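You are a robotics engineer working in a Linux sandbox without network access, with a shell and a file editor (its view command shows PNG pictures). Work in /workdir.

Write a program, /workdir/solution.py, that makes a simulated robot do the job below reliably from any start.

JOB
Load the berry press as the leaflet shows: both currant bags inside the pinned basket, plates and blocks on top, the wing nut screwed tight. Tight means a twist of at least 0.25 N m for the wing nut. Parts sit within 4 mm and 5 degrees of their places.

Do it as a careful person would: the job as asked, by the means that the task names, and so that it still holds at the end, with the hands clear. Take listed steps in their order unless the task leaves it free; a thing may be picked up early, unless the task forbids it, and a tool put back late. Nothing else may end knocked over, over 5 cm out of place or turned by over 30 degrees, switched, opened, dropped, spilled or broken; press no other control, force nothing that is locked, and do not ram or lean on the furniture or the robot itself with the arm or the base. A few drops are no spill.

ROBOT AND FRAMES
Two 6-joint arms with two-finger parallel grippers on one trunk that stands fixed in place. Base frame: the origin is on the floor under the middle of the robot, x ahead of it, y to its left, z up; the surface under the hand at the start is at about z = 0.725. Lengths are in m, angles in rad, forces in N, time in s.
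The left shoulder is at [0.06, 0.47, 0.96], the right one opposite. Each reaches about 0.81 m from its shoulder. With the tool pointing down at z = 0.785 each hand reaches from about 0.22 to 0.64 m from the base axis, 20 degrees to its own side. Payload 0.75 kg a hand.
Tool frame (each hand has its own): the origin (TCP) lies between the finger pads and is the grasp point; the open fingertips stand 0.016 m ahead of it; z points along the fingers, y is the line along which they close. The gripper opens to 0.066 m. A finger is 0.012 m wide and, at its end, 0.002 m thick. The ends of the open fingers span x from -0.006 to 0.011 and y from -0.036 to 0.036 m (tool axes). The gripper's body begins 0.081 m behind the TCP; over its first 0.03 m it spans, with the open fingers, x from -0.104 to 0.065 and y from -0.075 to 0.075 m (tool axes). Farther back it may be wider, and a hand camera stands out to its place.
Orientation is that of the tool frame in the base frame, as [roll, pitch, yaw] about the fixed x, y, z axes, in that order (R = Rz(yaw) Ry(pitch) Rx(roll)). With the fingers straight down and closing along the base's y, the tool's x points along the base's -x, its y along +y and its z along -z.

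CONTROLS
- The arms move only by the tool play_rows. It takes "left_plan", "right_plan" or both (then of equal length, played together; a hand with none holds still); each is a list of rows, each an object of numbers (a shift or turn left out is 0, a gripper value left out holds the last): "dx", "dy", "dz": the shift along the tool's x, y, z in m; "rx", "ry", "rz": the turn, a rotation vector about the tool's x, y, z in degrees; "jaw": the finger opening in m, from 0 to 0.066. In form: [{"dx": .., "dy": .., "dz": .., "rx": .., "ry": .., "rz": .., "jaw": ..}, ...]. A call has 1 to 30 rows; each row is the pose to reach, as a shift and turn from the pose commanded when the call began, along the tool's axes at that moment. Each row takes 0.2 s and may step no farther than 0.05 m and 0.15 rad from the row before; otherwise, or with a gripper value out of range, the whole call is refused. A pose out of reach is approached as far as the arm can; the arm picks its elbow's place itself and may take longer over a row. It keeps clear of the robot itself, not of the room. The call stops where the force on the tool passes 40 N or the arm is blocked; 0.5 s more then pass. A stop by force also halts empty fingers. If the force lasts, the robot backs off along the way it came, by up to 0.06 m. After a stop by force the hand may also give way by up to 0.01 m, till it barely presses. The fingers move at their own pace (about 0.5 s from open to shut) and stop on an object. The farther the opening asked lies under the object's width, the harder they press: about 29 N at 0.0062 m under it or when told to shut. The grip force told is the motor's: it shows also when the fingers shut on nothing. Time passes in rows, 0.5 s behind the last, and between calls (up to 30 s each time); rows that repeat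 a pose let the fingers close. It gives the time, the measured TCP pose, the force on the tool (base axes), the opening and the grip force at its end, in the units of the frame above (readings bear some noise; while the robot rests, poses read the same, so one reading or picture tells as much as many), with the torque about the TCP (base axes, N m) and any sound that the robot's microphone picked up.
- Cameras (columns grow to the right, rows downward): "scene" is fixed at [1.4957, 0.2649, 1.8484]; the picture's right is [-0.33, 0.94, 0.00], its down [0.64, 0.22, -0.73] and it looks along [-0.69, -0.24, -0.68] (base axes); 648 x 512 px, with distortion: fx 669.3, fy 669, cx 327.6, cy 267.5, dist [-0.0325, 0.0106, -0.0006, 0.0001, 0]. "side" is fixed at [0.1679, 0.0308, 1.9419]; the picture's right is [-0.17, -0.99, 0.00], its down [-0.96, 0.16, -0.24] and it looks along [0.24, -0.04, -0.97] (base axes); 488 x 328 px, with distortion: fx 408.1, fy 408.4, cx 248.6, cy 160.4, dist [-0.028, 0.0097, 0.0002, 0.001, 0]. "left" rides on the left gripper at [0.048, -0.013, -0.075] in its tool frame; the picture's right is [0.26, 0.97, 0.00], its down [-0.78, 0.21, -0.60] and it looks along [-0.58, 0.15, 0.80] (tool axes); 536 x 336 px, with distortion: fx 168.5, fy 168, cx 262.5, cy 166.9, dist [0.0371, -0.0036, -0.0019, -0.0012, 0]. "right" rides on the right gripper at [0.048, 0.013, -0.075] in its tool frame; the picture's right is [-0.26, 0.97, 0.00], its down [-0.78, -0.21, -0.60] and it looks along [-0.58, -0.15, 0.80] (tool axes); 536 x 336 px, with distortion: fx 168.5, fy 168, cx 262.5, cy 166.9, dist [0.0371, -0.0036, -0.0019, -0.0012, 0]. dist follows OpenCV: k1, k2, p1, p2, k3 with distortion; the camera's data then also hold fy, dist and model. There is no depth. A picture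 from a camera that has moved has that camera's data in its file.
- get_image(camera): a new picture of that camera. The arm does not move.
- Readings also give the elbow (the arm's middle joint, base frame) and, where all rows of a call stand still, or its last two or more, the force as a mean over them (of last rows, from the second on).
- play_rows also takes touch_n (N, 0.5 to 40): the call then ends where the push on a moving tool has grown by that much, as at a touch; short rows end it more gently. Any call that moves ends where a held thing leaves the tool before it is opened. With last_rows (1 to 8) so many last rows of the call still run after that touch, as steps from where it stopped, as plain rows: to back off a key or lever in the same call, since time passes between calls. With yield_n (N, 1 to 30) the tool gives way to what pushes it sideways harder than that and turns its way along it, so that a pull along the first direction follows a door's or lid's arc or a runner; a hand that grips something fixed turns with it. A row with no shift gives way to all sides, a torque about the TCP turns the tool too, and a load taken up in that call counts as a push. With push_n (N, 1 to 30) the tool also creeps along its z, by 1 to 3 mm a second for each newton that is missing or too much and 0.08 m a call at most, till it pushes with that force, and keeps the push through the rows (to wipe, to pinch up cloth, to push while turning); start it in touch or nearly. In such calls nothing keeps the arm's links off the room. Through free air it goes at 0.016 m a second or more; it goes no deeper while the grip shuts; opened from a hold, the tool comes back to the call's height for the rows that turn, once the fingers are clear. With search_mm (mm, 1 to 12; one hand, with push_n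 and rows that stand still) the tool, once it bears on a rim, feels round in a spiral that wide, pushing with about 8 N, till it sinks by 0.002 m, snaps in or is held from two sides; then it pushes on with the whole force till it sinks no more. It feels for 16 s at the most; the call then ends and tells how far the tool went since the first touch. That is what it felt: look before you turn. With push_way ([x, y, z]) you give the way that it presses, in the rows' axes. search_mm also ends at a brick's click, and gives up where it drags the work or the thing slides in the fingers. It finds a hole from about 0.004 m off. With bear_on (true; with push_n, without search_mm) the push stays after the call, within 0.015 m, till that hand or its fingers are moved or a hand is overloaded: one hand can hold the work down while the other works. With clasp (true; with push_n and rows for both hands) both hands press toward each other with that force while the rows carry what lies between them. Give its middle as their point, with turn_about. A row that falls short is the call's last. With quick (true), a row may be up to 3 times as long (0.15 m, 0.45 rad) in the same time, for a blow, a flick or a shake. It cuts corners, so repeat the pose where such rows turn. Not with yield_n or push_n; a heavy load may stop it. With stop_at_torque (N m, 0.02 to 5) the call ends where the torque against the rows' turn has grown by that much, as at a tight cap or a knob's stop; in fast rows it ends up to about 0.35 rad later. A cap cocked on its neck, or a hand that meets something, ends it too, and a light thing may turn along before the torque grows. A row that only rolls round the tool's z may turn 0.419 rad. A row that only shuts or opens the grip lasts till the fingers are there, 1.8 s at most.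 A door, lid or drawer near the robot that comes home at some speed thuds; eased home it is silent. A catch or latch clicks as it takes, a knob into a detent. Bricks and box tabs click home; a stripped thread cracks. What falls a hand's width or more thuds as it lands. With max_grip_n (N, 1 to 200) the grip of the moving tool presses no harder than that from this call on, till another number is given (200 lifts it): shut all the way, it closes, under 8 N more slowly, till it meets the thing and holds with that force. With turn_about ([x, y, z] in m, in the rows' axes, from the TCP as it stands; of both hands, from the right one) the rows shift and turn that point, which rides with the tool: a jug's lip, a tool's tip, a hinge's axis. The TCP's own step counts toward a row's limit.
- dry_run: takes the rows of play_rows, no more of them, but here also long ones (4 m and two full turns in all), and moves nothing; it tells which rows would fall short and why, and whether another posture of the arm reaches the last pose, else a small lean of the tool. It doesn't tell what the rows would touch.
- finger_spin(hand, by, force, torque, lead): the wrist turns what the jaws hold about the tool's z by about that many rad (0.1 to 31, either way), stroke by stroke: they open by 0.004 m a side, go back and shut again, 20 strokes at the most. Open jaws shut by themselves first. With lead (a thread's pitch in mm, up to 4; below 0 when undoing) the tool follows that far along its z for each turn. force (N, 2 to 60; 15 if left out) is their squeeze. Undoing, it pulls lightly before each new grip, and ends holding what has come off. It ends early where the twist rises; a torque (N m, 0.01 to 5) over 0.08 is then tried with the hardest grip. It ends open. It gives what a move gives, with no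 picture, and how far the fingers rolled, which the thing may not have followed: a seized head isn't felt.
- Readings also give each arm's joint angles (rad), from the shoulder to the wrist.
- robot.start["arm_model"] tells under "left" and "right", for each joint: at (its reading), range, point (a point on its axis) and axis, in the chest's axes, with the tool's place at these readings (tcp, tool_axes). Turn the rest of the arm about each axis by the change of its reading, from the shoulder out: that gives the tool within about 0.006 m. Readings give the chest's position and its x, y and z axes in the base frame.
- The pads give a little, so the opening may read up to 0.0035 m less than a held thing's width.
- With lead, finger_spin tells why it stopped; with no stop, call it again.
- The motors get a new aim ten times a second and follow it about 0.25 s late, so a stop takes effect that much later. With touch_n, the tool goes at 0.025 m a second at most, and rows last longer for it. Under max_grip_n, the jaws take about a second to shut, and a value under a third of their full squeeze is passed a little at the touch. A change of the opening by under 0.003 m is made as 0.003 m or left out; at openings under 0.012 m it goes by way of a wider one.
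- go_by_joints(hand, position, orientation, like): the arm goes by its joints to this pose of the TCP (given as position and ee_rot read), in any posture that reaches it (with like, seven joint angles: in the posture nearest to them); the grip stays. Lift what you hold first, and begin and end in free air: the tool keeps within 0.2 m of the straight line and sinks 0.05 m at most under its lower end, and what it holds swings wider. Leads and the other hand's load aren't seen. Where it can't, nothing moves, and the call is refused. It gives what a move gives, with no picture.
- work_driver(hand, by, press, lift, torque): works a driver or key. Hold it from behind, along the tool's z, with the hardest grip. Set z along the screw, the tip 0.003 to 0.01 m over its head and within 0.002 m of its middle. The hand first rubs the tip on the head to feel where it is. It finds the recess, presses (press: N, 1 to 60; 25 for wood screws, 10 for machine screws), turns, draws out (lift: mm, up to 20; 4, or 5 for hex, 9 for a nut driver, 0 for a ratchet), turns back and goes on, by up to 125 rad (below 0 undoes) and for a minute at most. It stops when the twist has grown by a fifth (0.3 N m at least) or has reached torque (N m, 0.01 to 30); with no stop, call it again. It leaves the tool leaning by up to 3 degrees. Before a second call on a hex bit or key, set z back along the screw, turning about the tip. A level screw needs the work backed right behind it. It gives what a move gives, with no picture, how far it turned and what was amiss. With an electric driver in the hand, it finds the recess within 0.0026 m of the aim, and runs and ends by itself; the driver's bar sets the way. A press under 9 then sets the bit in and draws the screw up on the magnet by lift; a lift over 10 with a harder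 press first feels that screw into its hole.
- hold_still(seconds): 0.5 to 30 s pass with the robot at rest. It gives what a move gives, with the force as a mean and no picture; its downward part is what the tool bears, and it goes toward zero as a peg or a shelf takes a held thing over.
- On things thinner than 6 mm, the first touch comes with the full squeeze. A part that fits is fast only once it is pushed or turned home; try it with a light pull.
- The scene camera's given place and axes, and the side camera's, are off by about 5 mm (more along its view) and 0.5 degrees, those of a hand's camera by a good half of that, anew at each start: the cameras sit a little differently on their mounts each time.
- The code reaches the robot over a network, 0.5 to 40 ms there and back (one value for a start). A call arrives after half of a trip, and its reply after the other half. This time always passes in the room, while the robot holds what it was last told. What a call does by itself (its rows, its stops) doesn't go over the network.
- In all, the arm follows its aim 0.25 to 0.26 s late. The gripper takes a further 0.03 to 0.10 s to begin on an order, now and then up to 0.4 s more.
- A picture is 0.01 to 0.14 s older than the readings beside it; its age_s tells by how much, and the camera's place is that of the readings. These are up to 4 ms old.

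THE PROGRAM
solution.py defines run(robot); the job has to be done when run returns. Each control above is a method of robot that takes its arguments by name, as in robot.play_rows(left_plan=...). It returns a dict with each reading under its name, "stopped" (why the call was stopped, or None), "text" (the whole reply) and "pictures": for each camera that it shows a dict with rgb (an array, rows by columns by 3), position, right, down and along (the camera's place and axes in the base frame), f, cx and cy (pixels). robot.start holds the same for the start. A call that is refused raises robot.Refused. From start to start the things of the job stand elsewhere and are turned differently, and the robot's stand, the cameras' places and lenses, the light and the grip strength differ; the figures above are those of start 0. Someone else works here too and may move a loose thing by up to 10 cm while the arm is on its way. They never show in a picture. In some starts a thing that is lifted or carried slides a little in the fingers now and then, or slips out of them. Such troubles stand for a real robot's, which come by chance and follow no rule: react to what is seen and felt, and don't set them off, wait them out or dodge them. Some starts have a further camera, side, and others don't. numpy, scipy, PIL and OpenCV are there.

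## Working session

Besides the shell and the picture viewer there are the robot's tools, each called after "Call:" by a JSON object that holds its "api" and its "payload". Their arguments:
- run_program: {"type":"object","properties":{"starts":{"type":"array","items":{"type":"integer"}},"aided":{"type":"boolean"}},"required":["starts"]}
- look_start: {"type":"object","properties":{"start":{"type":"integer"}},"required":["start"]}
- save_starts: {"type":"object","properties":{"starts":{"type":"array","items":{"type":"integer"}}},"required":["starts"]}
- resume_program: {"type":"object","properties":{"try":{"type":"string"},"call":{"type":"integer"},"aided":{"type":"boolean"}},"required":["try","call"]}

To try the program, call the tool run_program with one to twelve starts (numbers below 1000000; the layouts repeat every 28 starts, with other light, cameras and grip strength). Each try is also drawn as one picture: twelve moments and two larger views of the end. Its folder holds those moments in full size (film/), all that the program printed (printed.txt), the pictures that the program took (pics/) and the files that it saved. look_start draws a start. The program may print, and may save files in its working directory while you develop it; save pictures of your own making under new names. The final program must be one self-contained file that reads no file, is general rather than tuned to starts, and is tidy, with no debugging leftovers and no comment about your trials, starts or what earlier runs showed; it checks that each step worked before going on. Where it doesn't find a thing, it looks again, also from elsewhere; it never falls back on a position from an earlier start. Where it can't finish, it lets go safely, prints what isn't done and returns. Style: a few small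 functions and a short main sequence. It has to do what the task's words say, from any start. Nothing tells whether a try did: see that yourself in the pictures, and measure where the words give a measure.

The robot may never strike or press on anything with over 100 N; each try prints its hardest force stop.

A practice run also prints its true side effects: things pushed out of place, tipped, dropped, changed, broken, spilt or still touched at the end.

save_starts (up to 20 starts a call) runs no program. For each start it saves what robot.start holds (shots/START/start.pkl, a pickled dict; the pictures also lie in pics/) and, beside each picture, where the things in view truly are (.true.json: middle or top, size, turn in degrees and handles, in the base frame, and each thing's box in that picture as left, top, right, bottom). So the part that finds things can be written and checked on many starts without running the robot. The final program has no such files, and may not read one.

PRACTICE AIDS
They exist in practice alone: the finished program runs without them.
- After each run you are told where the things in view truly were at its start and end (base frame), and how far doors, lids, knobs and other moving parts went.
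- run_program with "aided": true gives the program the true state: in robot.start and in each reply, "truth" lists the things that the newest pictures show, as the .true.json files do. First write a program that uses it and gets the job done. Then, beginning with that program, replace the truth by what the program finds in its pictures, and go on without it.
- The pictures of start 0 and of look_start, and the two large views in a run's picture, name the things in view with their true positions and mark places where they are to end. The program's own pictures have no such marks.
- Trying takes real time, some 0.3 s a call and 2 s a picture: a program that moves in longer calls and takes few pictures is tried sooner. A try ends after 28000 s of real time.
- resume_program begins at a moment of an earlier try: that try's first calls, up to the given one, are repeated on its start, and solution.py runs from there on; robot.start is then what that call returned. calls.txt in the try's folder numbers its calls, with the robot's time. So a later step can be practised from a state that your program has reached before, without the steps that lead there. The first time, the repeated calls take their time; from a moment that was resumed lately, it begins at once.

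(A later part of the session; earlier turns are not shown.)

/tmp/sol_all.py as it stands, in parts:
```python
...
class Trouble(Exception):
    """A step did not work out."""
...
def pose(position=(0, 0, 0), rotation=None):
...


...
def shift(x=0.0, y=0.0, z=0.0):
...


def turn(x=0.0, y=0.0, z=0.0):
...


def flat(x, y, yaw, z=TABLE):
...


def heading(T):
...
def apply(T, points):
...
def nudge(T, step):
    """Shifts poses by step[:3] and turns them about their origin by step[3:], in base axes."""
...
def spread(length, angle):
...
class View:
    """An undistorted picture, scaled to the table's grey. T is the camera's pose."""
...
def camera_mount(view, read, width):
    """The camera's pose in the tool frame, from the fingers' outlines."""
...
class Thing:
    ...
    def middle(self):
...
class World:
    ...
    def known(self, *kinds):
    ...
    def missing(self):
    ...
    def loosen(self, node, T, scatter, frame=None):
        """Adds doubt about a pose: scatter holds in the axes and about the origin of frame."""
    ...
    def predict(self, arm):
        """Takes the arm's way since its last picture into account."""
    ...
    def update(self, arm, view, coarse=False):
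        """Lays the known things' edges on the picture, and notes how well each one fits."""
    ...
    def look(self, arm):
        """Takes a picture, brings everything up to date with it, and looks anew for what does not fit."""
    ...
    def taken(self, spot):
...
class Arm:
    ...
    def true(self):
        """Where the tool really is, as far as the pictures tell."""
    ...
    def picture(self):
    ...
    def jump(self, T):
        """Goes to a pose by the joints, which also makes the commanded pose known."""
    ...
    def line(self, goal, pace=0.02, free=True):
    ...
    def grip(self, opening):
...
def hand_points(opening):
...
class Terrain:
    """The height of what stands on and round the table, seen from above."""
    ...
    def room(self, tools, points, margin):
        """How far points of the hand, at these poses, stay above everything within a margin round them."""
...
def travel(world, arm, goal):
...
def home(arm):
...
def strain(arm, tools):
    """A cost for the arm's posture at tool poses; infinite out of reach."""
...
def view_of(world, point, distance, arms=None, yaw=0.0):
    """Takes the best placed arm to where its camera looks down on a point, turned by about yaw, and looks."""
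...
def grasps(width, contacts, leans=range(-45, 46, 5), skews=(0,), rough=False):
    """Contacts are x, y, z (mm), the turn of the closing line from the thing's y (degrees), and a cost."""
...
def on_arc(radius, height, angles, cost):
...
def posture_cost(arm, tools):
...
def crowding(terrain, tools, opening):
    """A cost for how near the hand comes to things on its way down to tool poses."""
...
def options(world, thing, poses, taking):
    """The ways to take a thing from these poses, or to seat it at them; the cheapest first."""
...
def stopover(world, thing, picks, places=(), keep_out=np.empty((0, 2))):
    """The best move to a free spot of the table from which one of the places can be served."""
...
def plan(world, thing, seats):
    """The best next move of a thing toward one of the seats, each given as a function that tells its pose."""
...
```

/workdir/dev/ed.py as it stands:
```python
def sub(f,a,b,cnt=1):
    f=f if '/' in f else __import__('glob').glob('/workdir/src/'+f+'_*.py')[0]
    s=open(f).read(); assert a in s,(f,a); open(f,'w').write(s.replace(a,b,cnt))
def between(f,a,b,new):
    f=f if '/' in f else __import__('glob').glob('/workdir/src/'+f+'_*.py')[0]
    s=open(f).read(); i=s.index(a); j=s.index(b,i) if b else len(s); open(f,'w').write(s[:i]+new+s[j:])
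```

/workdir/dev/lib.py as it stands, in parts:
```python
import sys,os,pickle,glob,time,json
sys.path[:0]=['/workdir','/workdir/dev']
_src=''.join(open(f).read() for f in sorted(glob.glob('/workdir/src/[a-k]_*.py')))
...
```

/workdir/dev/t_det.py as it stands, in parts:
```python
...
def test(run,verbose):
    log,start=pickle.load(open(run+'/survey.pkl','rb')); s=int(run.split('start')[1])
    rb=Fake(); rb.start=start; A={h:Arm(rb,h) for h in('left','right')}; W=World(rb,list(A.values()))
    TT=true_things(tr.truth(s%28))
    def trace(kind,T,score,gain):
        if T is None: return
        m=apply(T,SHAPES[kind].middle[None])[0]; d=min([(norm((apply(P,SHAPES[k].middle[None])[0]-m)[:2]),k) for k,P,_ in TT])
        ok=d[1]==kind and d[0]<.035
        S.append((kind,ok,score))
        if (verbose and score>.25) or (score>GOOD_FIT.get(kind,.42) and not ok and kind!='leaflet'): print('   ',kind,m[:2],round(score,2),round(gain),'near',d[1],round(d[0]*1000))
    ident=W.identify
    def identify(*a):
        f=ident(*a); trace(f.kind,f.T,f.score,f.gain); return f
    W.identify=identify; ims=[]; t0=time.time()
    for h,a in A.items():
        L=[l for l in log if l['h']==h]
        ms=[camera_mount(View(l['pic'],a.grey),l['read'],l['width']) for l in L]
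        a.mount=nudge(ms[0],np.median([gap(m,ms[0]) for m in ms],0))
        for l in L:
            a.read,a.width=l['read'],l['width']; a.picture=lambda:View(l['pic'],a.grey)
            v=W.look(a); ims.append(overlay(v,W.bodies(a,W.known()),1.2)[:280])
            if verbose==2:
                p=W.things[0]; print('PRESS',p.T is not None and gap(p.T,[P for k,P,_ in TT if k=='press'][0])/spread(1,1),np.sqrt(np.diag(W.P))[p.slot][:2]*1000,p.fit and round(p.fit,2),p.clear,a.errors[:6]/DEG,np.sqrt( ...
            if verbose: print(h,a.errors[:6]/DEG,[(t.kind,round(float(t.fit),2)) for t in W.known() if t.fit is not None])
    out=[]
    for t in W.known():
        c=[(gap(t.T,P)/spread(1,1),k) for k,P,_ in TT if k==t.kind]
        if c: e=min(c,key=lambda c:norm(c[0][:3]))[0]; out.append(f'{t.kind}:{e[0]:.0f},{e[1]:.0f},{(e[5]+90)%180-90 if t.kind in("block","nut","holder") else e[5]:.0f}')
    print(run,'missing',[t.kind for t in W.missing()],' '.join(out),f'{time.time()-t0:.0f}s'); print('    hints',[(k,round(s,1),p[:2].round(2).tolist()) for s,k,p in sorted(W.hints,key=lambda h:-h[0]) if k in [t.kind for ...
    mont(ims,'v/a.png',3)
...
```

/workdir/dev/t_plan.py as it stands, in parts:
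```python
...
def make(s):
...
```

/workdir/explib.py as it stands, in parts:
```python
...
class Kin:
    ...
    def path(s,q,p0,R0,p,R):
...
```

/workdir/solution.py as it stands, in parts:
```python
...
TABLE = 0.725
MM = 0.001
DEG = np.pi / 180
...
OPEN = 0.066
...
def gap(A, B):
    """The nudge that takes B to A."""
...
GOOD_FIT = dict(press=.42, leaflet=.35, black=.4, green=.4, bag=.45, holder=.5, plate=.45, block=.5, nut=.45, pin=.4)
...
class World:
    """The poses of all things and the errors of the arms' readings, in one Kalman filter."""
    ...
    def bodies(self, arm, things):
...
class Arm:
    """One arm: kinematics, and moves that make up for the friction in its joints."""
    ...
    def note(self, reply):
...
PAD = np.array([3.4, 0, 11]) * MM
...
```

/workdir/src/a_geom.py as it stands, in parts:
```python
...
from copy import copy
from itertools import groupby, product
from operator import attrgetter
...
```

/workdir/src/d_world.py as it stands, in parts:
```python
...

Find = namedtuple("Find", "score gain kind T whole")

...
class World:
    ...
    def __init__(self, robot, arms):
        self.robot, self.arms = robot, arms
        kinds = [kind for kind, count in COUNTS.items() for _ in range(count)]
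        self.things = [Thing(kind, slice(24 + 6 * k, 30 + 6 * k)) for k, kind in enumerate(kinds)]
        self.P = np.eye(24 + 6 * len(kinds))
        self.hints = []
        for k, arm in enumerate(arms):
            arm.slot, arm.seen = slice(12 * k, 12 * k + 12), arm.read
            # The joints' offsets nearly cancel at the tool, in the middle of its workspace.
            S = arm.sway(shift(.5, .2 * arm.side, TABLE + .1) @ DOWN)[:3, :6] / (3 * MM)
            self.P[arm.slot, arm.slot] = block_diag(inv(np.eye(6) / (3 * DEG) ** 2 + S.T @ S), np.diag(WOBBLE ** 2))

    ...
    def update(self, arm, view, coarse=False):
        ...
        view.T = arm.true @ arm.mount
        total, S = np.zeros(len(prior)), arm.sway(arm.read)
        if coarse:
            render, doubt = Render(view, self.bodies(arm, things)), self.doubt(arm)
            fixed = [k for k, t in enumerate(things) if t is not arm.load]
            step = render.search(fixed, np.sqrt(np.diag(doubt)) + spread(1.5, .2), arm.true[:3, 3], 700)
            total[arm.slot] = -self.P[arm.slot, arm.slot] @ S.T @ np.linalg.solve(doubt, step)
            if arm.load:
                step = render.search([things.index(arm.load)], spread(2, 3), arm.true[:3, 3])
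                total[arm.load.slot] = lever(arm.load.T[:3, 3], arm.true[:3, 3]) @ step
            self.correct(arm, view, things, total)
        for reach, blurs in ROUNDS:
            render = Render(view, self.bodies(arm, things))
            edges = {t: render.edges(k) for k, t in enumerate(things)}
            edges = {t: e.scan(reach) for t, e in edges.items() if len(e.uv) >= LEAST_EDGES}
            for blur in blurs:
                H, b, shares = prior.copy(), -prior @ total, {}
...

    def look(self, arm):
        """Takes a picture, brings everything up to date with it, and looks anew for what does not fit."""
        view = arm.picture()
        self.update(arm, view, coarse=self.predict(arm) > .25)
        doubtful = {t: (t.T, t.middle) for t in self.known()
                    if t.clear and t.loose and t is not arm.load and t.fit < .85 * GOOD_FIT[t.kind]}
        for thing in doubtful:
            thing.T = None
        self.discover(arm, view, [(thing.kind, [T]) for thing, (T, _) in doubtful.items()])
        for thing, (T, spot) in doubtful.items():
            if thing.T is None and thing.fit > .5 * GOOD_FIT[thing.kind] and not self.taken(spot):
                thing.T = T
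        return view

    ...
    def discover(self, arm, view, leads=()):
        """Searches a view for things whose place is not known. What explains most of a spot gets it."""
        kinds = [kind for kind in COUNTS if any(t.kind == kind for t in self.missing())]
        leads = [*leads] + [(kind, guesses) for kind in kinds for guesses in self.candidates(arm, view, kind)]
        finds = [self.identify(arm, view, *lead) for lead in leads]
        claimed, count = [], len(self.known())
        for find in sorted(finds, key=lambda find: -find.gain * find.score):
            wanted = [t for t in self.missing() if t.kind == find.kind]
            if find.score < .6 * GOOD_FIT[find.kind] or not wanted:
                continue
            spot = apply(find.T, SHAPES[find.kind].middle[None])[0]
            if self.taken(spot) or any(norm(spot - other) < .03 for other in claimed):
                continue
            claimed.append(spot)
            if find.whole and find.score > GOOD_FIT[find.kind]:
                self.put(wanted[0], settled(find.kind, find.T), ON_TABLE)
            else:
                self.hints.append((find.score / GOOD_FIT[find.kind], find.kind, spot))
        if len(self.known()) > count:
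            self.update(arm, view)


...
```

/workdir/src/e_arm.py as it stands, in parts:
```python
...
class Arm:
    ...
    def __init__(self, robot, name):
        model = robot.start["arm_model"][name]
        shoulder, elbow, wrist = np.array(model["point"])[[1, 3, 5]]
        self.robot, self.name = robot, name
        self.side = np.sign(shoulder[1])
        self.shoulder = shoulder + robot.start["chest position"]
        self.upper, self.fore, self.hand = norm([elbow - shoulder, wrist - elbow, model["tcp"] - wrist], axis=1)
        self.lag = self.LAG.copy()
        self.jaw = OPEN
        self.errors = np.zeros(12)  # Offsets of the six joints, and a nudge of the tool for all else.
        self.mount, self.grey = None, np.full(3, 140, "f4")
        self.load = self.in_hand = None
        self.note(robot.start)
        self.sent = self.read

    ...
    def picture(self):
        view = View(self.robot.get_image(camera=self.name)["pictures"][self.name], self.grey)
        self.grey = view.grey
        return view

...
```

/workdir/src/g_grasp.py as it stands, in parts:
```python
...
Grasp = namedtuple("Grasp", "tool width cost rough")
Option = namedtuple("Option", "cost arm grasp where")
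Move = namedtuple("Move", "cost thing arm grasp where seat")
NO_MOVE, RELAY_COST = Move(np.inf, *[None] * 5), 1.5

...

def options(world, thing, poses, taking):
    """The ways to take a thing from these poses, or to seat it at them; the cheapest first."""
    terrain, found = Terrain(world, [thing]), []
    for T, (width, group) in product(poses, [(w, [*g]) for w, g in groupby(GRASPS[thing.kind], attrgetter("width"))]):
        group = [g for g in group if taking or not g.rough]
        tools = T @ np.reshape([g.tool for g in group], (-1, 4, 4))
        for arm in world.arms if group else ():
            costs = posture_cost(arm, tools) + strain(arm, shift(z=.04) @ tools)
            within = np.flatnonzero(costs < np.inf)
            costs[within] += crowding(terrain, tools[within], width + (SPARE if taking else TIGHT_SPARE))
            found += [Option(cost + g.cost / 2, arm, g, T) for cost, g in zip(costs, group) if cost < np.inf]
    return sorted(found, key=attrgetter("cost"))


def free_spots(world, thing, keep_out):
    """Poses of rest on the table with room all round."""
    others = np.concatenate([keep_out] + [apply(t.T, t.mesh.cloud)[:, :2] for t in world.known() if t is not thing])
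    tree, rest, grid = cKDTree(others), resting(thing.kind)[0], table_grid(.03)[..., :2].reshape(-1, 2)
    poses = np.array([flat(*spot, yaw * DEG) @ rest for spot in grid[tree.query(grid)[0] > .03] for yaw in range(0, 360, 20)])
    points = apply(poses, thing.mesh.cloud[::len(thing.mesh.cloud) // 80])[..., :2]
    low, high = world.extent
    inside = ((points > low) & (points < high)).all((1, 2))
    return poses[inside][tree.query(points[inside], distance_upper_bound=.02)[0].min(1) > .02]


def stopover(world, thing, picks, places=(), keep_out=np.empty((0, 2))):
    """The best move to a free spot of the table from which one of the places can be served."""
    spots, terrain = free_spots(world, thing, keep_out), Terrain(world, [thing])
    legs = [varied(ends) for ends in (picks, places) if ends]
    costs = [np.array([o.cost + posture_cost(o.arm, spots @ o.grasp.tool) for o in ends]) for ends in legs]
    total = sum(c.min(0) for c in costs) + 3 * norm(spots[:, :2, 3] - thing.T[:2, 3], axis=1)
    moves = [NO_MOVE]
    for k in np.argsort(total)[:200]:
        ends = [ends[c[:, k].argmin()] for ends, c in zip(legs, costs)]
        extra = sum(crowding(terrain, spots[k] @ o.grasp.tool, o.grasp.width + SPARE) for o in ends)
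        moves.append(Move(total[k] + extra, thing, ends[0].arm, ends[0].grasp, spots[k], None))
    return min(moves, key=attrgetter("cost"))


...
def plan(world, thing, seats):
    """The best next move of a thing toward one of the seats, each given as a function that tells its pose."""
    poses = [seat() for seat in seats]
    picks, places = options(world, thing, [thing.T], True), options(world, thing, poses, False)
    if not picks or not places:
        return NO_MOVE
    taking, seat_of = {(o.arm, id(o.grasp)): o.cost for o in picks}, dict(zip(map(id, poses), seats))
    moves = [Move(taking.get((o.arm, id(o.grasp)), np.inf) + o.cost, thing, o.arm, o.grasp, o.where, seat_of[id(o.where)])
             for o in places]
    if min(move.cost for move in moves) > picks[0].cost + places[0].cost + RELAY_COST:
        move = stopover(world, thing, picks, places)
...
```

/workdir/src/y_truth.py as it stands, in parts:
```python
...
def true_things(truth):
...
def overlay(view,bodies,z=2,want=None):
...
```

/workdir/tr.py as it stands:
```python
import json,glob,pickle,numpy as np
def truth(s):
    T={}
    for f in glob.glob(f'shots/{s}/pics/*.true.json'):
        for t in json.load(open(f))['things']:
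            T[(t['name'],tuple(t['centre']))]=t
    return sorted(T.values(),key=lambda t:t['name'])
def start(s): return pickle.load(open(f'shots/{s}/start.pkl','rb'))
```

```bash
cd /workdir; export OMP_NUM_THREADS=1; cat > src/h_move.py <<'EOF'


# ---------------------------------------------------------------- finding and carrying

SURVEY = ((.47, .03), (.27, .06), (.27, .38), (.42, .36), (.56, .38), (.7, .4), (.64, .14))
# The way into a seat, in mm: height over it, distance kept from the spindle, and how well to hit this point.
WAYS_IN = dict(bag=((90, 14, 5), (25, 3, 2), (11, 0, 1.2), (3, 0, 9)),
               black=((105, 3, 4), (79, 0, 1.2), (62, 0, 9), (42, 0, 9), (22, 0, 9), (8, 0, 1.5)),
               green=((110, 5, 3), (79, 0, 1.2), (62, 0, 9), (42, 0, 9), (22, 0, 9), (6, 0, 1)),
               pin=((60, 0, 2), (44, 0, 1), (33, 0, 9), (18, 0, 9), (6, 0, 9)),
               plate=((60, 12, 4), (38, 2, 1.5), (31, 0, .8), (21, 0, 9), (8, 0, 1)),
               block=((35, 10, 4), (16, 1, 1.5), (9, 0, .7)),
               nut=((20, 0, 1.5), (4, 0, .6)))
ONTO_TABLE = ((30, 0, 9), (8, 0, 9))


def look_at(world, point, distance, arms=None, anew=(), yaw=0.0):
    arm = view_of(world, np.array(point), distance, arms, yaw)
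    if arm:
        world.look(arm, anew)


def survey(world):
    for arm in world.arms:
        arm.jump(home(arm))
    for arm, (x, y) in product(world.arms, SURVEY):
        look_at(world, (x, y * arm.side, TABLE), .3, [arm])
    search(world)
    points = np.concatenate([apply(t.T, t.mesh.cloud)[:, :2] for t in world.known() if t.loose])
    world.extent = points.min(0), points.max(0)


def search(world):
    """Looks about until all places are known: first where something is suspected, then all over the table."""
    spots, seen = [(x, y, TABLE) for y in (.1, .3, .5, -.1, -.3, -.5) for x in (.25, .37, .49, .61, .73)], []
    while wanted := {t.kind for t in world.missing() if t.loose}:
        hints = [hint for hint in world.hints if hint.kind in wanted and not world.taken(hint.spot)
                 and all(norm(hint.spot - spot) > .03 for spot in seen)]
        if hints and len(seen) < 15:
            seen.append(max(hints, key=attrgetter("weight")).spot)
            look_at(world, seen[-1], .2)
        elif spots:
            look_at(world, spots.pop(0), .25, yaw=.6 * (-1) ** len(spots))
        else:
            raise Trouble("not found: " + ", ".join(sorted(wanted)))
    world.hints.clear()


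def inspect(world, thing):
    """Looks at a thing from near by, and makes sure of its pose."""
    look_at(world, thing.middle, .11 + thing.mesh.radius, anew=[thing])
    search(world)


def take(world, move):
    arm, thing, grasp = move.arm, move.thing, move.grasp
    arm.jaw = min(grasp.width + move.spare, OPEN)
    start = thing.T
    travel(world, arm, shift(z=.05) @ start @ grasp.tool)
    for height in (.018, 0):
        world.look(arm)
        if thing.T is None or (thing.fit or 0) < .6 * GOOD_FIT[thing.kind] or norm(gap(thing.T, start)[:3]) > .012:
            raise Trouble(f"the {thing.kind} is not where it was")
        arm.line(shift(z=height) @ thing.T @ grasp.tool, free=height > 0)
    if norm(gap(arm.true, thing.T @ grasp.tool)[:3]) > .006:
        raise Trouble(f"the fingers did not get round the {thing.kind}")
    arm.grip(0)
    if not -.007 < arm.width - grasp.width < .005:
        raise Trouble(f"the {thing.kind} is not well between the fingers")
    arm.load, arm.in_hand = thing, inv(arm.true) @ thing.T


def lift(world, arm):
    arm.line(shift(z=.03) @ arm.true)
    world.loosen(arm.load, arm.load.T, spread(2, 4), arm.true)
    world.look(arm)


def lower(world, arm, goal, way):
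    """Leads the load down to its goal, watching it. Tells whether it got there."""
    load, press = arm.load, world.known("press")[0]

    def tool(height, out):
        away = (apply(goal(), load.mesh.middle[None])[0] - press.T[:3, 3]) * [1, 1, 0]
        return pose(away / (norm(away) + 1e-9) * out * MM) @ shift(z=height * MM) @ goal() @ inv(arm.in_hand)

    def miss(*point):
        return apply(arm.true, load_points) - apply(tool(*point), load_points)

    travel(world, arm, tool(*way[0][:2]))
    world.look(arm)
    for *point, tolerance in way:
        for attempt in range(6):
            if attempt or point != [*way[0][:2]]:
                arm.line(tool(*point), .012, free=tolerance < 9)
                world.look(arm)
            load_points = apply(arm.in_hand, load.mesh.cloud[load.mesh.cloud[:, 2] < .004])
            error = miss(*point)
            if tolerance == 9 and error[:, 2].mean() > .004:
                return False
            if norm(error[:, :2], axis=1).max() < tolerance * MM * (1 + attempt / 5):
                break
    arm.line(tool(-3, 0), .008, free=False)
    world.look(arm)
    return miss(0, 0)[:, 2].mean() < .003


def let_go(world, arm):
    """Opens the fingers as far as there is room, and draws the hand up."""
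    thing, terrain = arm.load, Terrain(world, [arm.load])
    arm.load = None
    openings = [o for o in arm.width + MM * np.array([22, 17, 13, 10]) if terrain.room(arm.true, hand_points(o), .002) > 0]
    arm.grip(max(openings + [arm.width + .008, .014]))
    if thing:
        world.loosen(thing, thing.T, spread(1.5, 2))
    arm.line(shift(z=.05) @ arm.true, free=False)


def carry(world, move):
    """Takes a thing and sets it down, in its seat or on the table."""
    take(world, move)
    lift(world, move.arm)
    goal, way = (move.seat, WAYS_IN[move.thing.kind]) if move.seat else (lambda: move.where, ONTO_TABLE)
    if not any(lower(world, move.arm, goal, way) for _ in range(4)):
        raise Trouble(f"the {move.thing.kind} does not go down into its place")
    move.thing.loose = move.seat is None
    let_go(world, move.arm)
    world.look(move.arm)


def recover(world):
    """After trouble: sets a load that is still held down on the table, and clears the hands."""
    for arm in world.arms:
        thing = arm.load
        if thing and thing.kind != "press" and arm.width > .003:
            held = Option(0, arm, Grasp(inv(arm.in_hand), arm.width, 0, True), None, TIGHT_SPARE)
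            spot = stopover(world, thing, [held]).where
            if spot is not None:
                lower(world, arm, lambda: spot, ONTO_TABLE)
        if arm.true[2, 3] < TABLE + .25:
            let_go(world, arm)
        arm.load = None
EOF
cat > src/i_job.py <<'EOF'


# ---------------------------------------------------------------- the job

FLOOR, BAG_TOP, SPINDLE_TOP = TABLE + 33.6 * MM, TABLE + 106 * MM, TABLE + 175 * MM
SIDES = dict(bag=(0, 1), black=(0,), green=(1,), pin=(0, 1), plate=(0, 1), block=(0, 1), nut=(0,))
TURNS = dict(pin=range(0, 360, 20), block=(0, 180), nut=range(0, 360, 20))


def seat(world, kind, side, degrees=0):
    """Where a part belongs, going by the parts that are in place. Side 1 is the spout's."""
    placed, press, sign = world.placed, world.known("press")[0].T, 1 - 2 * side

    def point(name, x=0, y=0, z=0):
        return apply(placed[name].T, MM * np.array([[x, y, z]]))[0]

    if kind in ("bag", "black"):
        T = flat(*press[:2, 3], heading(press) + side * np.pi, FLOOR)
    elif kind == "green":
        T = flat(*point(("black", 0), z=80)[:2], heading(placed["black", 0].T) + np.pi, FLOOR)
    elif kind == "pin":
        eye = (point(("black", 0), 77 * sign, z=84) + 2 * point(("green", 1), -77 * sign, z=98)) / 3
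        T = flat(*eye[:2], heading(press), FLOOR + 57.7 * MM)
    elif kind == "plate":
        half = (("black", 0), ("green", 1))[side]
        T = flat(*point(half, y=.3, z=90)[:2], heading(placed[half].T), BAG_TOP)
    elif kind == "block":
        a, b = point(("plate", 0), 21 * sign, 29, 27.6), point(("plate", 1), -21 * sign, 29, 27.6)
        T = flat(*(a + b)[:2] / 2, np.arctan2(b[0] - a[0], a[1] - b[1]), (a + b)[2] / 2)
    else:
        T = flat(*press[:2, 3], heading(press), SPINDLE_TOP)
    return T @ turn(z=degrees * DEG)


def best_move(world, things):
    kind = things[0].kind
    seats = [partial(seat, world, kind, side, degrees) for side in SIDES[kind] if (kind, side) not in world.placed
             for degrees in TURNS.get(kind, (0,))]
    move = min((plan(world, thing, seats) for thing in things), key=attrgetter("cost"))
    if move.thing is None:
        raise Trouble(f"no way to bring the {kind} to its place")
    return move


def install(world, kind):
    """One try to bring a part of this kind into a free place, or to where it can be taken there. Tells if it sits."""
    search(world)
    thing = best_move(world, [t for t in world.known(kind) if t not in world.placed.values()]).thing
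    inspect(world, thing)
    move = best_move(world, [thing])
    carry(world, move)
    if move.seat:
        world.placed[kind, move.seat.args[2]] = thing
    return move.seat is not None


def persist(world, step, *arguments):
    for _ in range(8):
        try:
            if step(world, *arguments):
                return
        except Trouble as trouble:
            print("Trying again:", trouble)
            recover(world)
    raise Trouble(f"gave up on: {step.__name__} {' '.join(arguments)}")


def in_the_way(world, spot):
    """The things that the press would meet on its way to a spot, and points that cover this way."""
    press = world.known("press")[0]
    outline = apply(press.T, press.mesh.cloud[::25])[:, :2]
    swept = np.concatenate([outline + (spot - press.T[:2, 3]) * t for t in np.linspace(.2, 1, 6)])
    tree = cKDTree(swept)
    return [t for t in world.known() if t is not press
            and tree.query(apply(t.T, t.mesh.cloud[::5])[:, :2], distance_upper_bound=.02)[0].min() < .014], swept


def best_spot(world):
    """Where the press should stand for both arms to work on it, weighed against the effort of getting it there."""
    here = world.known("press")[0].T[:2, 3]

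    def cost(spot):
        far = np.array([norm(spot - arm.shoulder[:2]) for arm in world.arms])
        effort = 0
        if spot is not here:
            blockers = in_the_way(world, spot)[0]
            effort = .7 + 4 * norm(spot - here) + sum(1 if t.kind in GRASPS else np.inf for t in blockers)
        return (((far - .58).clip(0) / .045) ** 2).sum() + (max(far.min() - .575, 0) / .02) ** 2 + effort

    nearest = max(world.extent[0][0] + .065, .37)
    return min([here] + [np.array([nearest + x, y]) for x in np.arange(0, .12, .02) for y in np.arange(-.1, .09, .02)], key=cost)


def drag(world, press, spot):
    """Pinches the tray's rim and pulls the press along the table."""
    way = inv(press.T)[:2, :2] @ (spot - press.T[:2, 3])
    angle = np.arctan2(-way[0], way[1]) / DEG
    rim = [(x, y, z, a, ((a - angle) / 8) ** 2) for x, y, z, a, _ in on_arc(98, 43, angle + np.arange(-15, 16, 5), 1)]
    picks = options(world, press, [press.T], True, grasps(4, rim, range(-40, 41, 10), (-16, -8, 0, 8, 16)))
    ahead = shift(*spot - press.T[:2, 3]) @ press.T
    pick = min(picks, key=lambda o: o.cost + posture_cost(o.arm, ahead @ o.grasp.tool), default=None)
    if pick is None:
        raise Trouble("the press is out of reach")
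    arm = pick.arm
    take(world, Move(0, press, arm, pick.grasp, pick.spare, None, None))
    height, arm.load, lead = arm.true[2, 3], None, 0
    for _ in range(25):
        before, rest = press.T, spot - press.T[:2, 3]
        if norm(rest) < .012 or arm.width < .0005:
            break
        goal = shift(*rest / norm(rest) * (min(norm(rest), .02) + lead), height - arm.true[2, 3]) @ arm.true
        start = arm.true
        arm.line(goal, .01, free=False)
        lead = min(norm((goal - arm.true)[:2, 3]), .04)
        press.T = shift(*(arm.true - start)[:2, 3]) @ before
        world.loosen(press, press.T, spread((4, 4, 0), (0, 0, 5)))
        world.look(arm)
    arm.line(arm.true, free=False)
    let_go(world, arm)


def fetch_press(world):
    """One step toward having the press where both arms reach it. Tells whether it is there."""
    search(world)
    press = world.known("press")[0]
    inspect(world, press)
    spot = best_spot(world)
    if norm(spot - press.T[:2, 3]) < .02:
        return True
    blockers, swept = in_the_way(world, spot)
    if blockers:
        inspect(world, blockers[0])
        move = stopover(world, blockers[0], options(world, blockers[0], [blockers[0].T], True), keep_out=swept)
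        if move.thing is None:
            raise Trouble(f"no room to put the {blockers[0].kind} aside")
        carry(world, move)
    else:
        drag(world, press, spot)
    return False


def job(world):
    survey(world)
    persist(world, fetch_press)
    for kind in SIDES:
        for _ in SIDES[kind]:
            persist(world, install, kind)
EOF
python - <<'EOF'
import sys; sys.path[:0]=['/workdir/dev']
from ed import *
sub('a','from itertools','from functools import partial\nfrom itertools')
sub('g','"cost arm grasp where")','"cost arm grasp where spare")')
sub('g','"cost thing arm grasp where seat"','"cost thing arm grasp spare where seat"')
sub('g','*[None] * 5','*[None] * 6')
sub('g','ends[0].grasp, spots[k]','ends[0].grasp, ends[0].spare, spots[k]')
between('g','def options','def free_spots','''def options(world, thing, poses, taking, usable=None):
    """The ways to take a thing from these poses, or to seat it at them; the cheapest first."""
    terrain, found = Terrain(world, [thing]), []
    usable = [g for g in usable or GRASPS[thing.kind] if taking or not g.rough]
    for width, group in groupby(usable, attrgetter("width")):
        group = list(group)
        for T, arm, spare in product(poses, world.arms, (SPARE, SPARE / 2) if taking else (TIGHT_SPARE,)):
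            tools = T @ np.array([g.tool for g in group])
            costs = posture_cost(arm, tools) + strain(arm, shift(z=.04) @ tools) + .8 * (spare == SPARE / 2)
            within = np.flatnonzero(costs < np.inf)
            costs[within] += crowding(terrain, tools[within], width + spare)
            found += [Option(cost + g.cost / 2, arm, g, T, spare) for cost, g in zip(costs, group) if cost < np.inf]
    return sorted(found, key=attrgetter("cost"))


''')
between('g','    taking, seat_of =','    if min(move.cost','''    taking, seat_of = {(o.arm, id(o.grasp)): o for o in picks[::-1]}, dict(zip(map(id, poses), seats))
    moves = [NO_MOVE] + [Move(pick.cost + o.cost, thing, o.arm, o.grasp, pick.spare, o.where, seat_of[id(o.where)])
                         for o in places if (pick := taking.get((o.arm, id(o.grasp))))]
''')
sub('g','''    spots, terrain = free_spots''','''    if not picks:
        return NO_MOVE
    spots, terrain = free_spots''')
sub('d','        self.hints = []\n','        self.hints, self.placed, self.extent = [], {}, None\n')
sub('d','Find = namedtuple','Hint = namedtuple("Hint", "weight kind spot")\nFind = namedtuple')
sub('d','self.hints.append((find.score / GOOD_FIT[find.kind], find.kind, spot))','self.hints.append(Hint(find.score / GOOD_FIT[find.kind], find.kind, spot))')
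sub('d','def look(self, arm):','def look(self, arm, anew=()):')
sub('d','''                    if t.clear and t.loose and t is not arm.load and t.fit < .85 * GOOD_FIT[t.kind]}''','''                    if t.loose and t is not arm.load and (t in anew or t.clear and t.fit < .85 * GOOD_FIT[t.kind])}''')
sub('d','''            if thing.T is None and thing.fit > .5 * GOOD_FIT[thing.kind] and not self.taken(spot):
                thing.T = T
''','''            if thing.T is None and (thing.fit or 0) > .7 * GOOD_FIT[thing.kind] and not self.taken(spot):
                thing.T = T
            elif thing.T is None:
                self.hints.append(Hint(2, thing.kind, spot))
''')
sub('d','self.update(arm, view, coarse=self.predict(arm) > .25)','self.update(arm, view, coarse=self.predict(arm) > .25 or arm.load is not None)')
sub('d',"step = render.search([things.index(arm.load)], spread(2, 3), arm.true[:3, 3])","""turns = np.sqrt(np.diag(self.P)[arm.load.slot][3:].max()) / DEG
                step = render.search([things.index(arm.load)], spread(1 + turns / 2, 1 + turns), arm.true[:3, 3])""")
sub('e','''        view = View(self.robot.get_image(camera=self.name)["pictures"][self.name], self.grey)
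        self.grey = view.grey
''','''        """Takes a picture. The first few also serve to find out how the camera sits on the hand."""
        view = View(self.robot.get_image(camera=self.name)["pictures"][self.name], self.grey)
        self.grey = view.grey
        if len(self.mounts) < 7:
            self.mounts.append(camera_mount(copy(view), self.read, self.width))
            self.mount = nudge(self.mounts[0], np.median([gap(m, self.mounts[0]) for m in self.mounts], 0))
''')
sub('e','self.mount, self.grey = None, np','self.mounts, self.mount, self.grey = [], None, np')
sub('dev/t_det.py','(k,round(s,1)','(k,round(float(s),1)')
EOF
cat > dev/t_seq.py <<'EOF'
from t_plan import *
def go(s):
    W=make(s); out=[]; press=W.things[0]; t0=time.time()
    for _ in range(6):
        spot=best_spot(W)
        if norm(spot-press.T[:2,3])<.02: break
        bl,sw=in_the_way(W,spot)
        if bl:
            m=stopover(W,bl[0],options(W,bl[0],[bl[0].T],True),keep_out=sw); out.append(f'aside-{bl[0].kind}:{m.cost:.1f}')
            if m.thing is None: break
            m.thing.T=m.where
        else: out.append(f'drag{(spot-press.T[:2,3])*100//1}->{spot}'); press.T=shift(*spot-press.T[:2,3])@press.T
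    for kind in SIDES:
        for _ in SIDES[kind]:
            for k in range(4):
                try: m=best_move(W,[t for t in W.known(kind) if t not in W.placed.values()])
                except Trouble as e: out.append('FAIL '+kind); print(s,*out,flush=True); return
                out.append(f"{kind[:3] if m.seat else kind[:3].upper()}{m.arm.name[0]}{m.cost:.1f}"); m.thing.T=m.where
                if m.seat: W.placed[kind,m.seat.args[2]]=m.thing; break
            else: out.append('LOOP'); print(s,*out,flush=True); return
    print(s,*out,f'{time.time()-t0:.0f}s',flush=True)
for s in sys.argv[1:]: go(int(s))
EOF
(timeout 560 python dev/t_seq.py $(seq 0 2 27) > /tmp/o1 2>&1 & timeout 560 python dev/t_seq.py $(seq 1 2 27) > /tmp/o2 2>&1; wait); cat /tmp/o1 /tmp/o2 | sort -n | cut -c1-260
```

```text
0 aside-green:0.0 aside-bag:0.5 drag[-14.   8.]->[ 0.43 -0.02] bagr2.2 bagr2.7 blal1.4 grel0.0 PINl3.0 pinl1.3 PINl3.1 pinl1.5 plar0.6 PLAr3.7 plar0.6 blor0.7 blor0.7 nutl0.3 29s
1 drag[-6.  4.]->[ 0.39 -0.04] bagr2.2 bagr2.6 blal0.9 grel0.0 pinl1.3 FAIL pin
2 aside-block:0.5 drag[-20.   4.]->[ 0.37 -0.06] bagr2.2 BAGr4.7 bagr2.5 BLAl3.1 blal0.6 grel0.0 PINl3.2 pinl1.3 PINl3.8 pinl1.6 plar0.6 plar0.6 blor0.6 blol0.7 nutl0.3 32s
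3 drag[-8.  5.]->[0.39 0.  ] bagr2.2 FAIL bag
4 aside-green:0.1 drag[-17.  10.]->[0.39 0.  ] bagr2.2 BAGr3.6 bagr2.4 blal0.3 grel0.0 pinl1.4 pinl1.8 plar0.6 plar0.7 blor0.7 blor1.1 nutl0.1 21s
5 aside-block:0.3 drag[-7.  4.]->[ 0.39 -0.06] bagr2.2 bagr2.6 blal1.0 grel0.1 pinl1.5 pinl2.3 plar0.7 plar0.9 blor0.6 BLOr3.2 blor0.6 nutl0.4 26s
6 drag[-9.  5.]->[ 0.37 -0.06] bagr1.8 bagr2.6 BLAl1.9 blal0.1 grel0.5 pinl1.3 PINl3.1 pinr1.5 plar0.6 plar0.6 blor0.7 blor0.7 nutl0.3 22s
7 drag[-7.  1.]->[0.39 0.  ] bagr1.8 bagr2.7 blal0.0 grel0.4 pinl1.3 pinl1.7 plar0.6 PLAr2.8 plar0.6 blor0.6 blor0.7 nutl0.1 25s
8 drag[-10.   1.]->[ 0.43 -0.02] bagr1.8 bagr2.7 blal0.6 grel0.0 pinl1.3 PINl3.3 pinl1.6 plar0.6 plar0.6 blor0.6 blor0.7 nutl0.3 18s
9 aside-block:0.4 drag[-11.   2.]->[ 0.43 -0.02] bagr1.8 bagr3.0 blal0.6 grel0.0 pinl1.3 PINl3.3 pinl1.6 plar0.6 plar0.6 blor0.6 blor0.7 nutl0.3 21s
10 drag[-15.  -2.]->[0.39 0.  ] bagr1.8 BAGr4.2 bagr2.6 blal0.6 grel0.0 pinl1.3 pinl1.7 plar0.6 plar0.6 blor0.6 blor0.8 nutl0.3 19s
11 aside-block:0.6 drag[-15.   1.]->[0.39 0.  ] bagr2.0 bagr2.6 BLAl2.8 blal0.6 grel0.0 pinl1.5 PINl3.1 pinl1.5 plar0.6 plar0.7 blol0.6 blor0.6 nutl0.1 23s
12 drag[-11.   1.]->[ 0.39 -0.02] bagr2.2 bagr2.7 blal0.3 grel0.0 PINl3.1 pinl1.3 PINl3.3 pinl1.5 plar0.6 plar0.7 blor0.6 blor0.6 nutl0.5 27s
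13 drag[-7.  3.]->[0.39 0.  ] bagr2.2 bagr2.6 blal0.2 grel0.0 pinl2.1 PINl4.1 pinl1.5 plar0.7 plar0.7 blor0.6 blor0.7 nutl0.1 26s
14 aside-block:0.3 drag[-18.  -2.]->[0.39 0.  ] bagr2.2 bagr3.2 BLAl1.7 blal0.2 grel0.0 PINl3.0 pinl1.3 PINl3.1 pinl1.6 plar0.6 plar0.7 blor0.6 blor0.7 nutl0.1 31s
15 drag[-12.   1.]->[ 0.46 -0.06] bagr1.8 bagr1.8 blal0.8 grel2.4 pinl2.1 pinl2.9 plar0.6 PLAr3.1 plar0.6 blor0.7 blor0.7 nutl1.0 21s
16 aside-block:0.3 drag[-19.  -4.]->[0.39 0.  ] bagr2.2 bagr2.8 blal1.2 grel0.0 PINl3.4 pinl1.3 PINl5.5 pinl1.6 plar0.6 plar0.7 blol0.6 blor0.6 nutl0.1 33s
17 drag[-4.  6.]->[ 0.37 -0.04] bagr2.0 bagr2.7 blal0.3 grel0.0 pinl1.3 PINl5.8 pinl1.6 plar0.6 plar0.6 blor1.0 BLOr6.1 blor0.7 nutl0.6 28s
18 drag[-7.  7.]->[ 0.43 -0.02] BAGr3.0 bagr2.0 bagr3.3 blal0.8 grel0.0 PINl3.5 pinl1.3 PINl6.4 pinl1.5 plar0.6 PLAr5.0 plar0.7 blor0.7 blor0.9 nutl0.4 40s
19 aside-bag:0.4 aside-block:0.2 drag[-18.  -1.]->[0.39 0.  ] bagr2.0 BAGr3.2 bagr2.4 blal0.1 grel0.1 pinl1.7 PINl3.0 pinl1.5 plar0.6 plar0.6 blol0.8 blor0.8 nutl0.8 30s
20 drag[-12.   0.]->[0.39 0.  ] bagr2.6 bagr2.8 blal0.3 grel0.0 pinl2.1 PINl3.6 pinl1.5 plar0.6 plar0.6 blor0.6 blor0.8 nutl0.1 28s
21 bagr2.2 bagr2.7 blal0.4 grel0.0 pinl0.3 PINl3.2 pinl1.5 plar0.6 plar1.4 blor0.6 blor2.5 nutl0.3 21s
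22 drag[-8.  5.]->[ 0.37 -0.04] bagr2.2 bagr2.6 blal0.3 grel0.0 PINl3.1 pinl1.3 PINl3.5 pinl1.5 plar0.6 plar0.9 blor0.6 blor2.5 nutl0.3 26s
23 drag[-10.   2.]->[0.39 0.02] bagr2.2 bagr2.6 blal0.2 grel0.0 pinl1.3 pinl4.0 plar0.6 PLAr2.0 plar0.7 blor0.6 blol2.4 nutl0.0 22s
24 drag[-11.  -4.]->[0.39 0.  ] bagr2.2 bagr2.6 blal1.4 grel0.0 PINl3.0 pinl1.3 PINl3.6 pinl1.6 plar0.7 plar1.5 blor0.6 blor0.7 nutl0.1 32s
25 drag[-5. -2.]->[0.39 0.  ] bagr2.2 BAGr4.3 bagr2.6 blal0.2 grel0.0 pinl1.3 PINl3.2 pinl1.5 plar0.6 plar0.9 blor0.7 blor0.8 nutl0.1 23s
26 drag[-11.   5.]->[0.39 0.  ] bagr1.8 BAGr5.5 bagl1.8 blal0.9 grel0.0 pinl1.6 pinl1.8 plar0.6 PLAr2.3 plar0.6 blor0.7 blor1.2 nutl0.1 35s
27 aside-black:0.1 aside-green:0.2 drag[-3. 13.]->[0.39 0.  ] bagr1.8 BAGr4.0 bagr2.6 blal0.0 grel0.4 PINl3.0 pinl1.3 PINl3.1 pinl1.5 plar0.6 plar0.6 blor1.6 FAIL block
```

```bash
cd /workdir; export OMP_NUM_THREADS=1; python - <<'EOF'
import sys; sys.path[:0]=['/workdir/dev']
from ed import *
sub('i','''        for _ in SIDES[kind]:
            persist''','''        while any((kind, side) not in world.placed for side in SIDES[kind]):
            persist''')
EOF
cat > src/k_run.py <<'EOF'


def run(robot):
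    world = World(robot, [Arm(robot, name) for name in ("left", "right")])
    try:
        job(world)
    except (Trouble, robot.Refused) as trouble:
        print("Not done:", trouble)
        recover(world)
    for arm in world.arms:
        travel(world, arm, home(arm))
EOF
cat > src/z_dbg.py <<'EOF'


# ================= development harness (not part of the final program)
import pickle, os, time, json, traceback, builtins
np.set_printoptions(suppress=True,precision=1,linewidth=200)
class D: calls=0; n=0; truth=None; pic=None; t0=time.time(); log=None
def L(*a):
    D.log=D.log or open('log.txt','a'); builtins.print(*a,file=D.log,flush=True)
def print(*a): L('PRINT',*a); builtins.print(f'[{D.n}]',*a)
class Spy:
    def __init__(s,r): s.r=r; s.start=r.start; s.Refused=r.Refused
    def __getattr__(s,k):
        f=getattr(s.r,k)
        def g(**kw):
            o=f(**kw); D.calls+=1
            if k=='get_image': D.truth=o.get('truth'); D.pic=o['pictures'][kw['camera']]
            elif o.get('stopped'): L('STOP',k,o['stopped'])
            if k!='get_image' and any(w in o.get('text','').lower() for w in('thud','click','crack','sound')): L('SOUND',[l for l in o['text'].split('\n') if any(w in l.lower() for w in('thud','click','crack','sound'))])
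            return o
        return g
def f6(e): return '('+' '.join(f'{x:.1f}' for x in e/spread(1,1))+')'
def terr(t):
    c=[gap(t.T,P) for k,P,_ in true_things(D.truth or []) if k==t.kind]
    return min(c,key=lambda e:norm(e[:3])) if c else None
_look=World.look
def look(self,arm,anew=()):
    pre=dict(state=freeze(self),arm=arm.name,anew=[self.things.index(t) for t in anew])
    v=_look(self,arm,anew); D.n+=1; os.makedirs('dbg',exist_ok=True)
    pre.update(pic=D.pic,truth=D.truth); pickle.dump(pre,open(f'dbg/{D.n:03d}.pkl','wb'))
    cv2.imwrite(f'dbg/{D.n:03d}.jpg',overlay(v,self.bodies(arm,self.known()),2)[:620])
    s=' '.join(f"{'*' if t is arm.load else ''}{t.kind[:3]}:{t.fit:.2f}" for t in self.known() if t.fit is not None and (t.clear or t is arm.load or norm((t.middle-arm.true[:3,3])[:2])<.08))
    L(f'{D.n:3d} c{D.calls} {time.time()-D.t0:.0f}s {arm.name[0]}',((arm.true[:3,3]-[0,0,TABLE])*1000).round().astype(int),f'w{arm.width*1000:.1f}',s,
      *(['hand',f6(gap(arm.in_hand,D.hand0))] if arm.load and hasattr(D,'hand0') else []),*(['goal',f6(gap(arm.load.T,D.goal()))] if arm.load and getattr(D,'goal',None) else []))
    return v
World.look=look
def freeze(w):
    return dict(P=w.P.copy(),hints=[tuple(h) for h in w.hints],extent=w.extent,placed={k:w.things.index(t) for k,t in w.placed.items()},calls=D.calls,n=D.n,
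      things=[{k:copy(v) for k,v in vars(t).items() if k!='mesh'} for t in w.things],
      arms=[{k:(w.things.index(v) if k=='load' and v else copy(v)) for k,v in vars(a).items() if k not in('robot','reply')} for a in w.arms])
def thaw(w,s):
    w.P,w.extent,w.hints=s['P'],s['extent'],[Hint(*h) for h in s['hints']]; w.placed={k:w.things[i] for k,i in s['placed'].items()}
    for t,d in zip(w.things,s['things']): vars(t).update(d)
    for a,d in zip(w.arms,s['arms']):
        vars(a).update(d); a.load=None if d['load'] is None else w.things[d['load']]
def traced(name,say=None,save=False):
    f=globals().get(name)
    def g(*a,**k):
        if save: pickle.dump(freeze(a[0]),open(f'state_{D.calls}.pkl','wb'))
        L('>>',name,f'c{D.calls}',say(*a,**k) if say else ''); return f(*a,**k)
    g.__name__=name
    if f: globals()[name]=g
def say_move(w,m):
    D.hand0=inv(m.grasp.tool); D.goal=None; t=m.thing.T@m.grasp.tool
    return f"{m.thing.kind} {m.arm.name} cost {m.cost:.1f} seat {m.seat and m.seat.args[2:]} contact {apply(m.grasp.tool,PAD[None])[0]*1000} toolz {m.grasp.tool[:3,2].round(2).tolist()} spare {m.spare} rough {m.grasp.rough}"
def say_lower(w,a,goal,way): D.goal=goal; return ''
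def report(w):
    P=[T for k,T,_ in true_things(D.truth or []) if k=='press']
    return ' '.join(f'{k[0]}{k[1]}:'+(f6(gap(inv(P[0])@min([T for kk,T,_ in true_things(D.truth) if kk==t.kind],key=lambda T:norm((T-t.T)[:3,3])),inv(w.things[0].T)@t.T)) if P and terr(t) is not None else '')+'est'+f6(gap(inv(w.things[0].T)@t.T,np.eye(4))) for k,t in list(w.placed.items())[-1:])
traced('install',lambda w,k:k+' | last '+report(w),True); traced('fetch_press',None,True); traced('tighten',lambda w:report(w),True); traced('take',say_move); traced('lower',say_lower); traced('let_go'); traced('drag',lambda w,p,s:(s*1000,p.T[:2,3]*1000)); traced('recover')
_run,_survey=run,survey
RESUME=None
def survey(w):
    if RESUME:
        s=pickle.load(open(RESUME,'rb')); thaw(w,s); D.calls,D.n=s['calls'],s['n']
        for a in w.arms: a.note(w.robot.start) if a.name+'_position' in w.robot.start else None
    else: _survey(w); L('survey',*[t.kind+f6(terr(t)) for t in w.known() if terr(t) is not None])
def run(robot):
    try: _run(Spy(robot))
    except Exception: print(traceback.format_exc()[-900:])
    L('END',f'{time.time()-D.t0:.0f}s')
EOF
cat > mk.sh <<'EOF'
#!/bin/bash
# mk.sh [state.pkl] [extra.py]: development build
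cd /workdir; cat src/[a-k]_*.py src/y_truth.py src/z_dbg.py > solution.py
[ -n "$1" ] && echo "RESUME='/workdir/$1'" >> solution.py
[ -n "$2" ] && cat $2 >> solution.py
python -m py_compile solution.py
EOF
chmod +x mk.sh; ./mk.sh
```

```text
(no output)
```

Call:
{"api": "run_program", "payload": {"starts": [21], "aided": true}}

```text
start 21: the program ran to its end; ended at 325 s after 101 calls; force stops 0; side effects: none; picture: runs/015_start21/film.png
truly, at the start (base frame, m): berry press middle [0.397, -0.037, 0.812], turned -88.0 degrees; black-banded basket half middle [0.25, 0.188, 0.775], turned 82.0 degrees; green-banded basket half middle [0.436, 0.196, 0.775], turned -9.0 degrees; currant bag middle [0.548, -0.389, 0.761], turned -88.0 degrees; pressing plate middle [0.377, -0.217, 0.742], turned -52.0 degrees; pressing block middle [0.251, -0.197, 0.737], turned 145.0 degrees; locking pin middle [0.359, 0.119, 0.733], turned -90.0 degrees; currant bag middle [0.353, -0.343, 0.761], turned -159.0 degrees; pressing plate middle [0.29, -0.469, 0.742], turned 75.0 degrees; pressing block middle [0.444, -0.366, 0.737], turned -180.0 degrees; locking pin middle [0.317, 0.316, 0.754], turned -155.0 degrees; wing nut middle [0.493, 0.332, 0.745], turned -118.0 degrees; leaflet middle [0.679, -0.08, 0.858], turned -80.0 degrees; pin holder middle [0.278, 0.356, 0.742], turned -23.0 degrees
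truly, at the end (base frame, m): berry press middle [0.397, -0.037, 0.812], turned -88.0 degrees; black-banded basket half middle [0.25, 0.188, 0.775], turned 82.0 degrees; green-banded basket half middle [0.436, 0.196, 0.775], turned -9.0 degrees; currant bag middle [0.548, -0.389, 0.761], turned -88.0 degrees; pressing plate middle [0.377, -0.217, 0.742], turned -52.0 degrees; pressing block middle [0.251, -0.197, 0.737], turned 145.0 degrees; locking pin middle [0.359, 0.119, 0.733], turned -90.0 degrees; currant bag middle [0.353, -0.343, 0.761], turned -159.0 degrees; pressing plate middle [0.29, -0.469, 0.742], turned 75.0 degrees; pressing block middle [0.444, -0.366, 0.737], turned -180.0 degrees; locking pin middle [0.317, 0.316, 0.754], turned -155.0 degrees; wing nut middle [0.493, 0.332, 0.745], turned -118.0 degrees; pin holder middle [0.278, 0.356, 0.742], turned -23.0 degrees
[45] Not done: not found: pin
```

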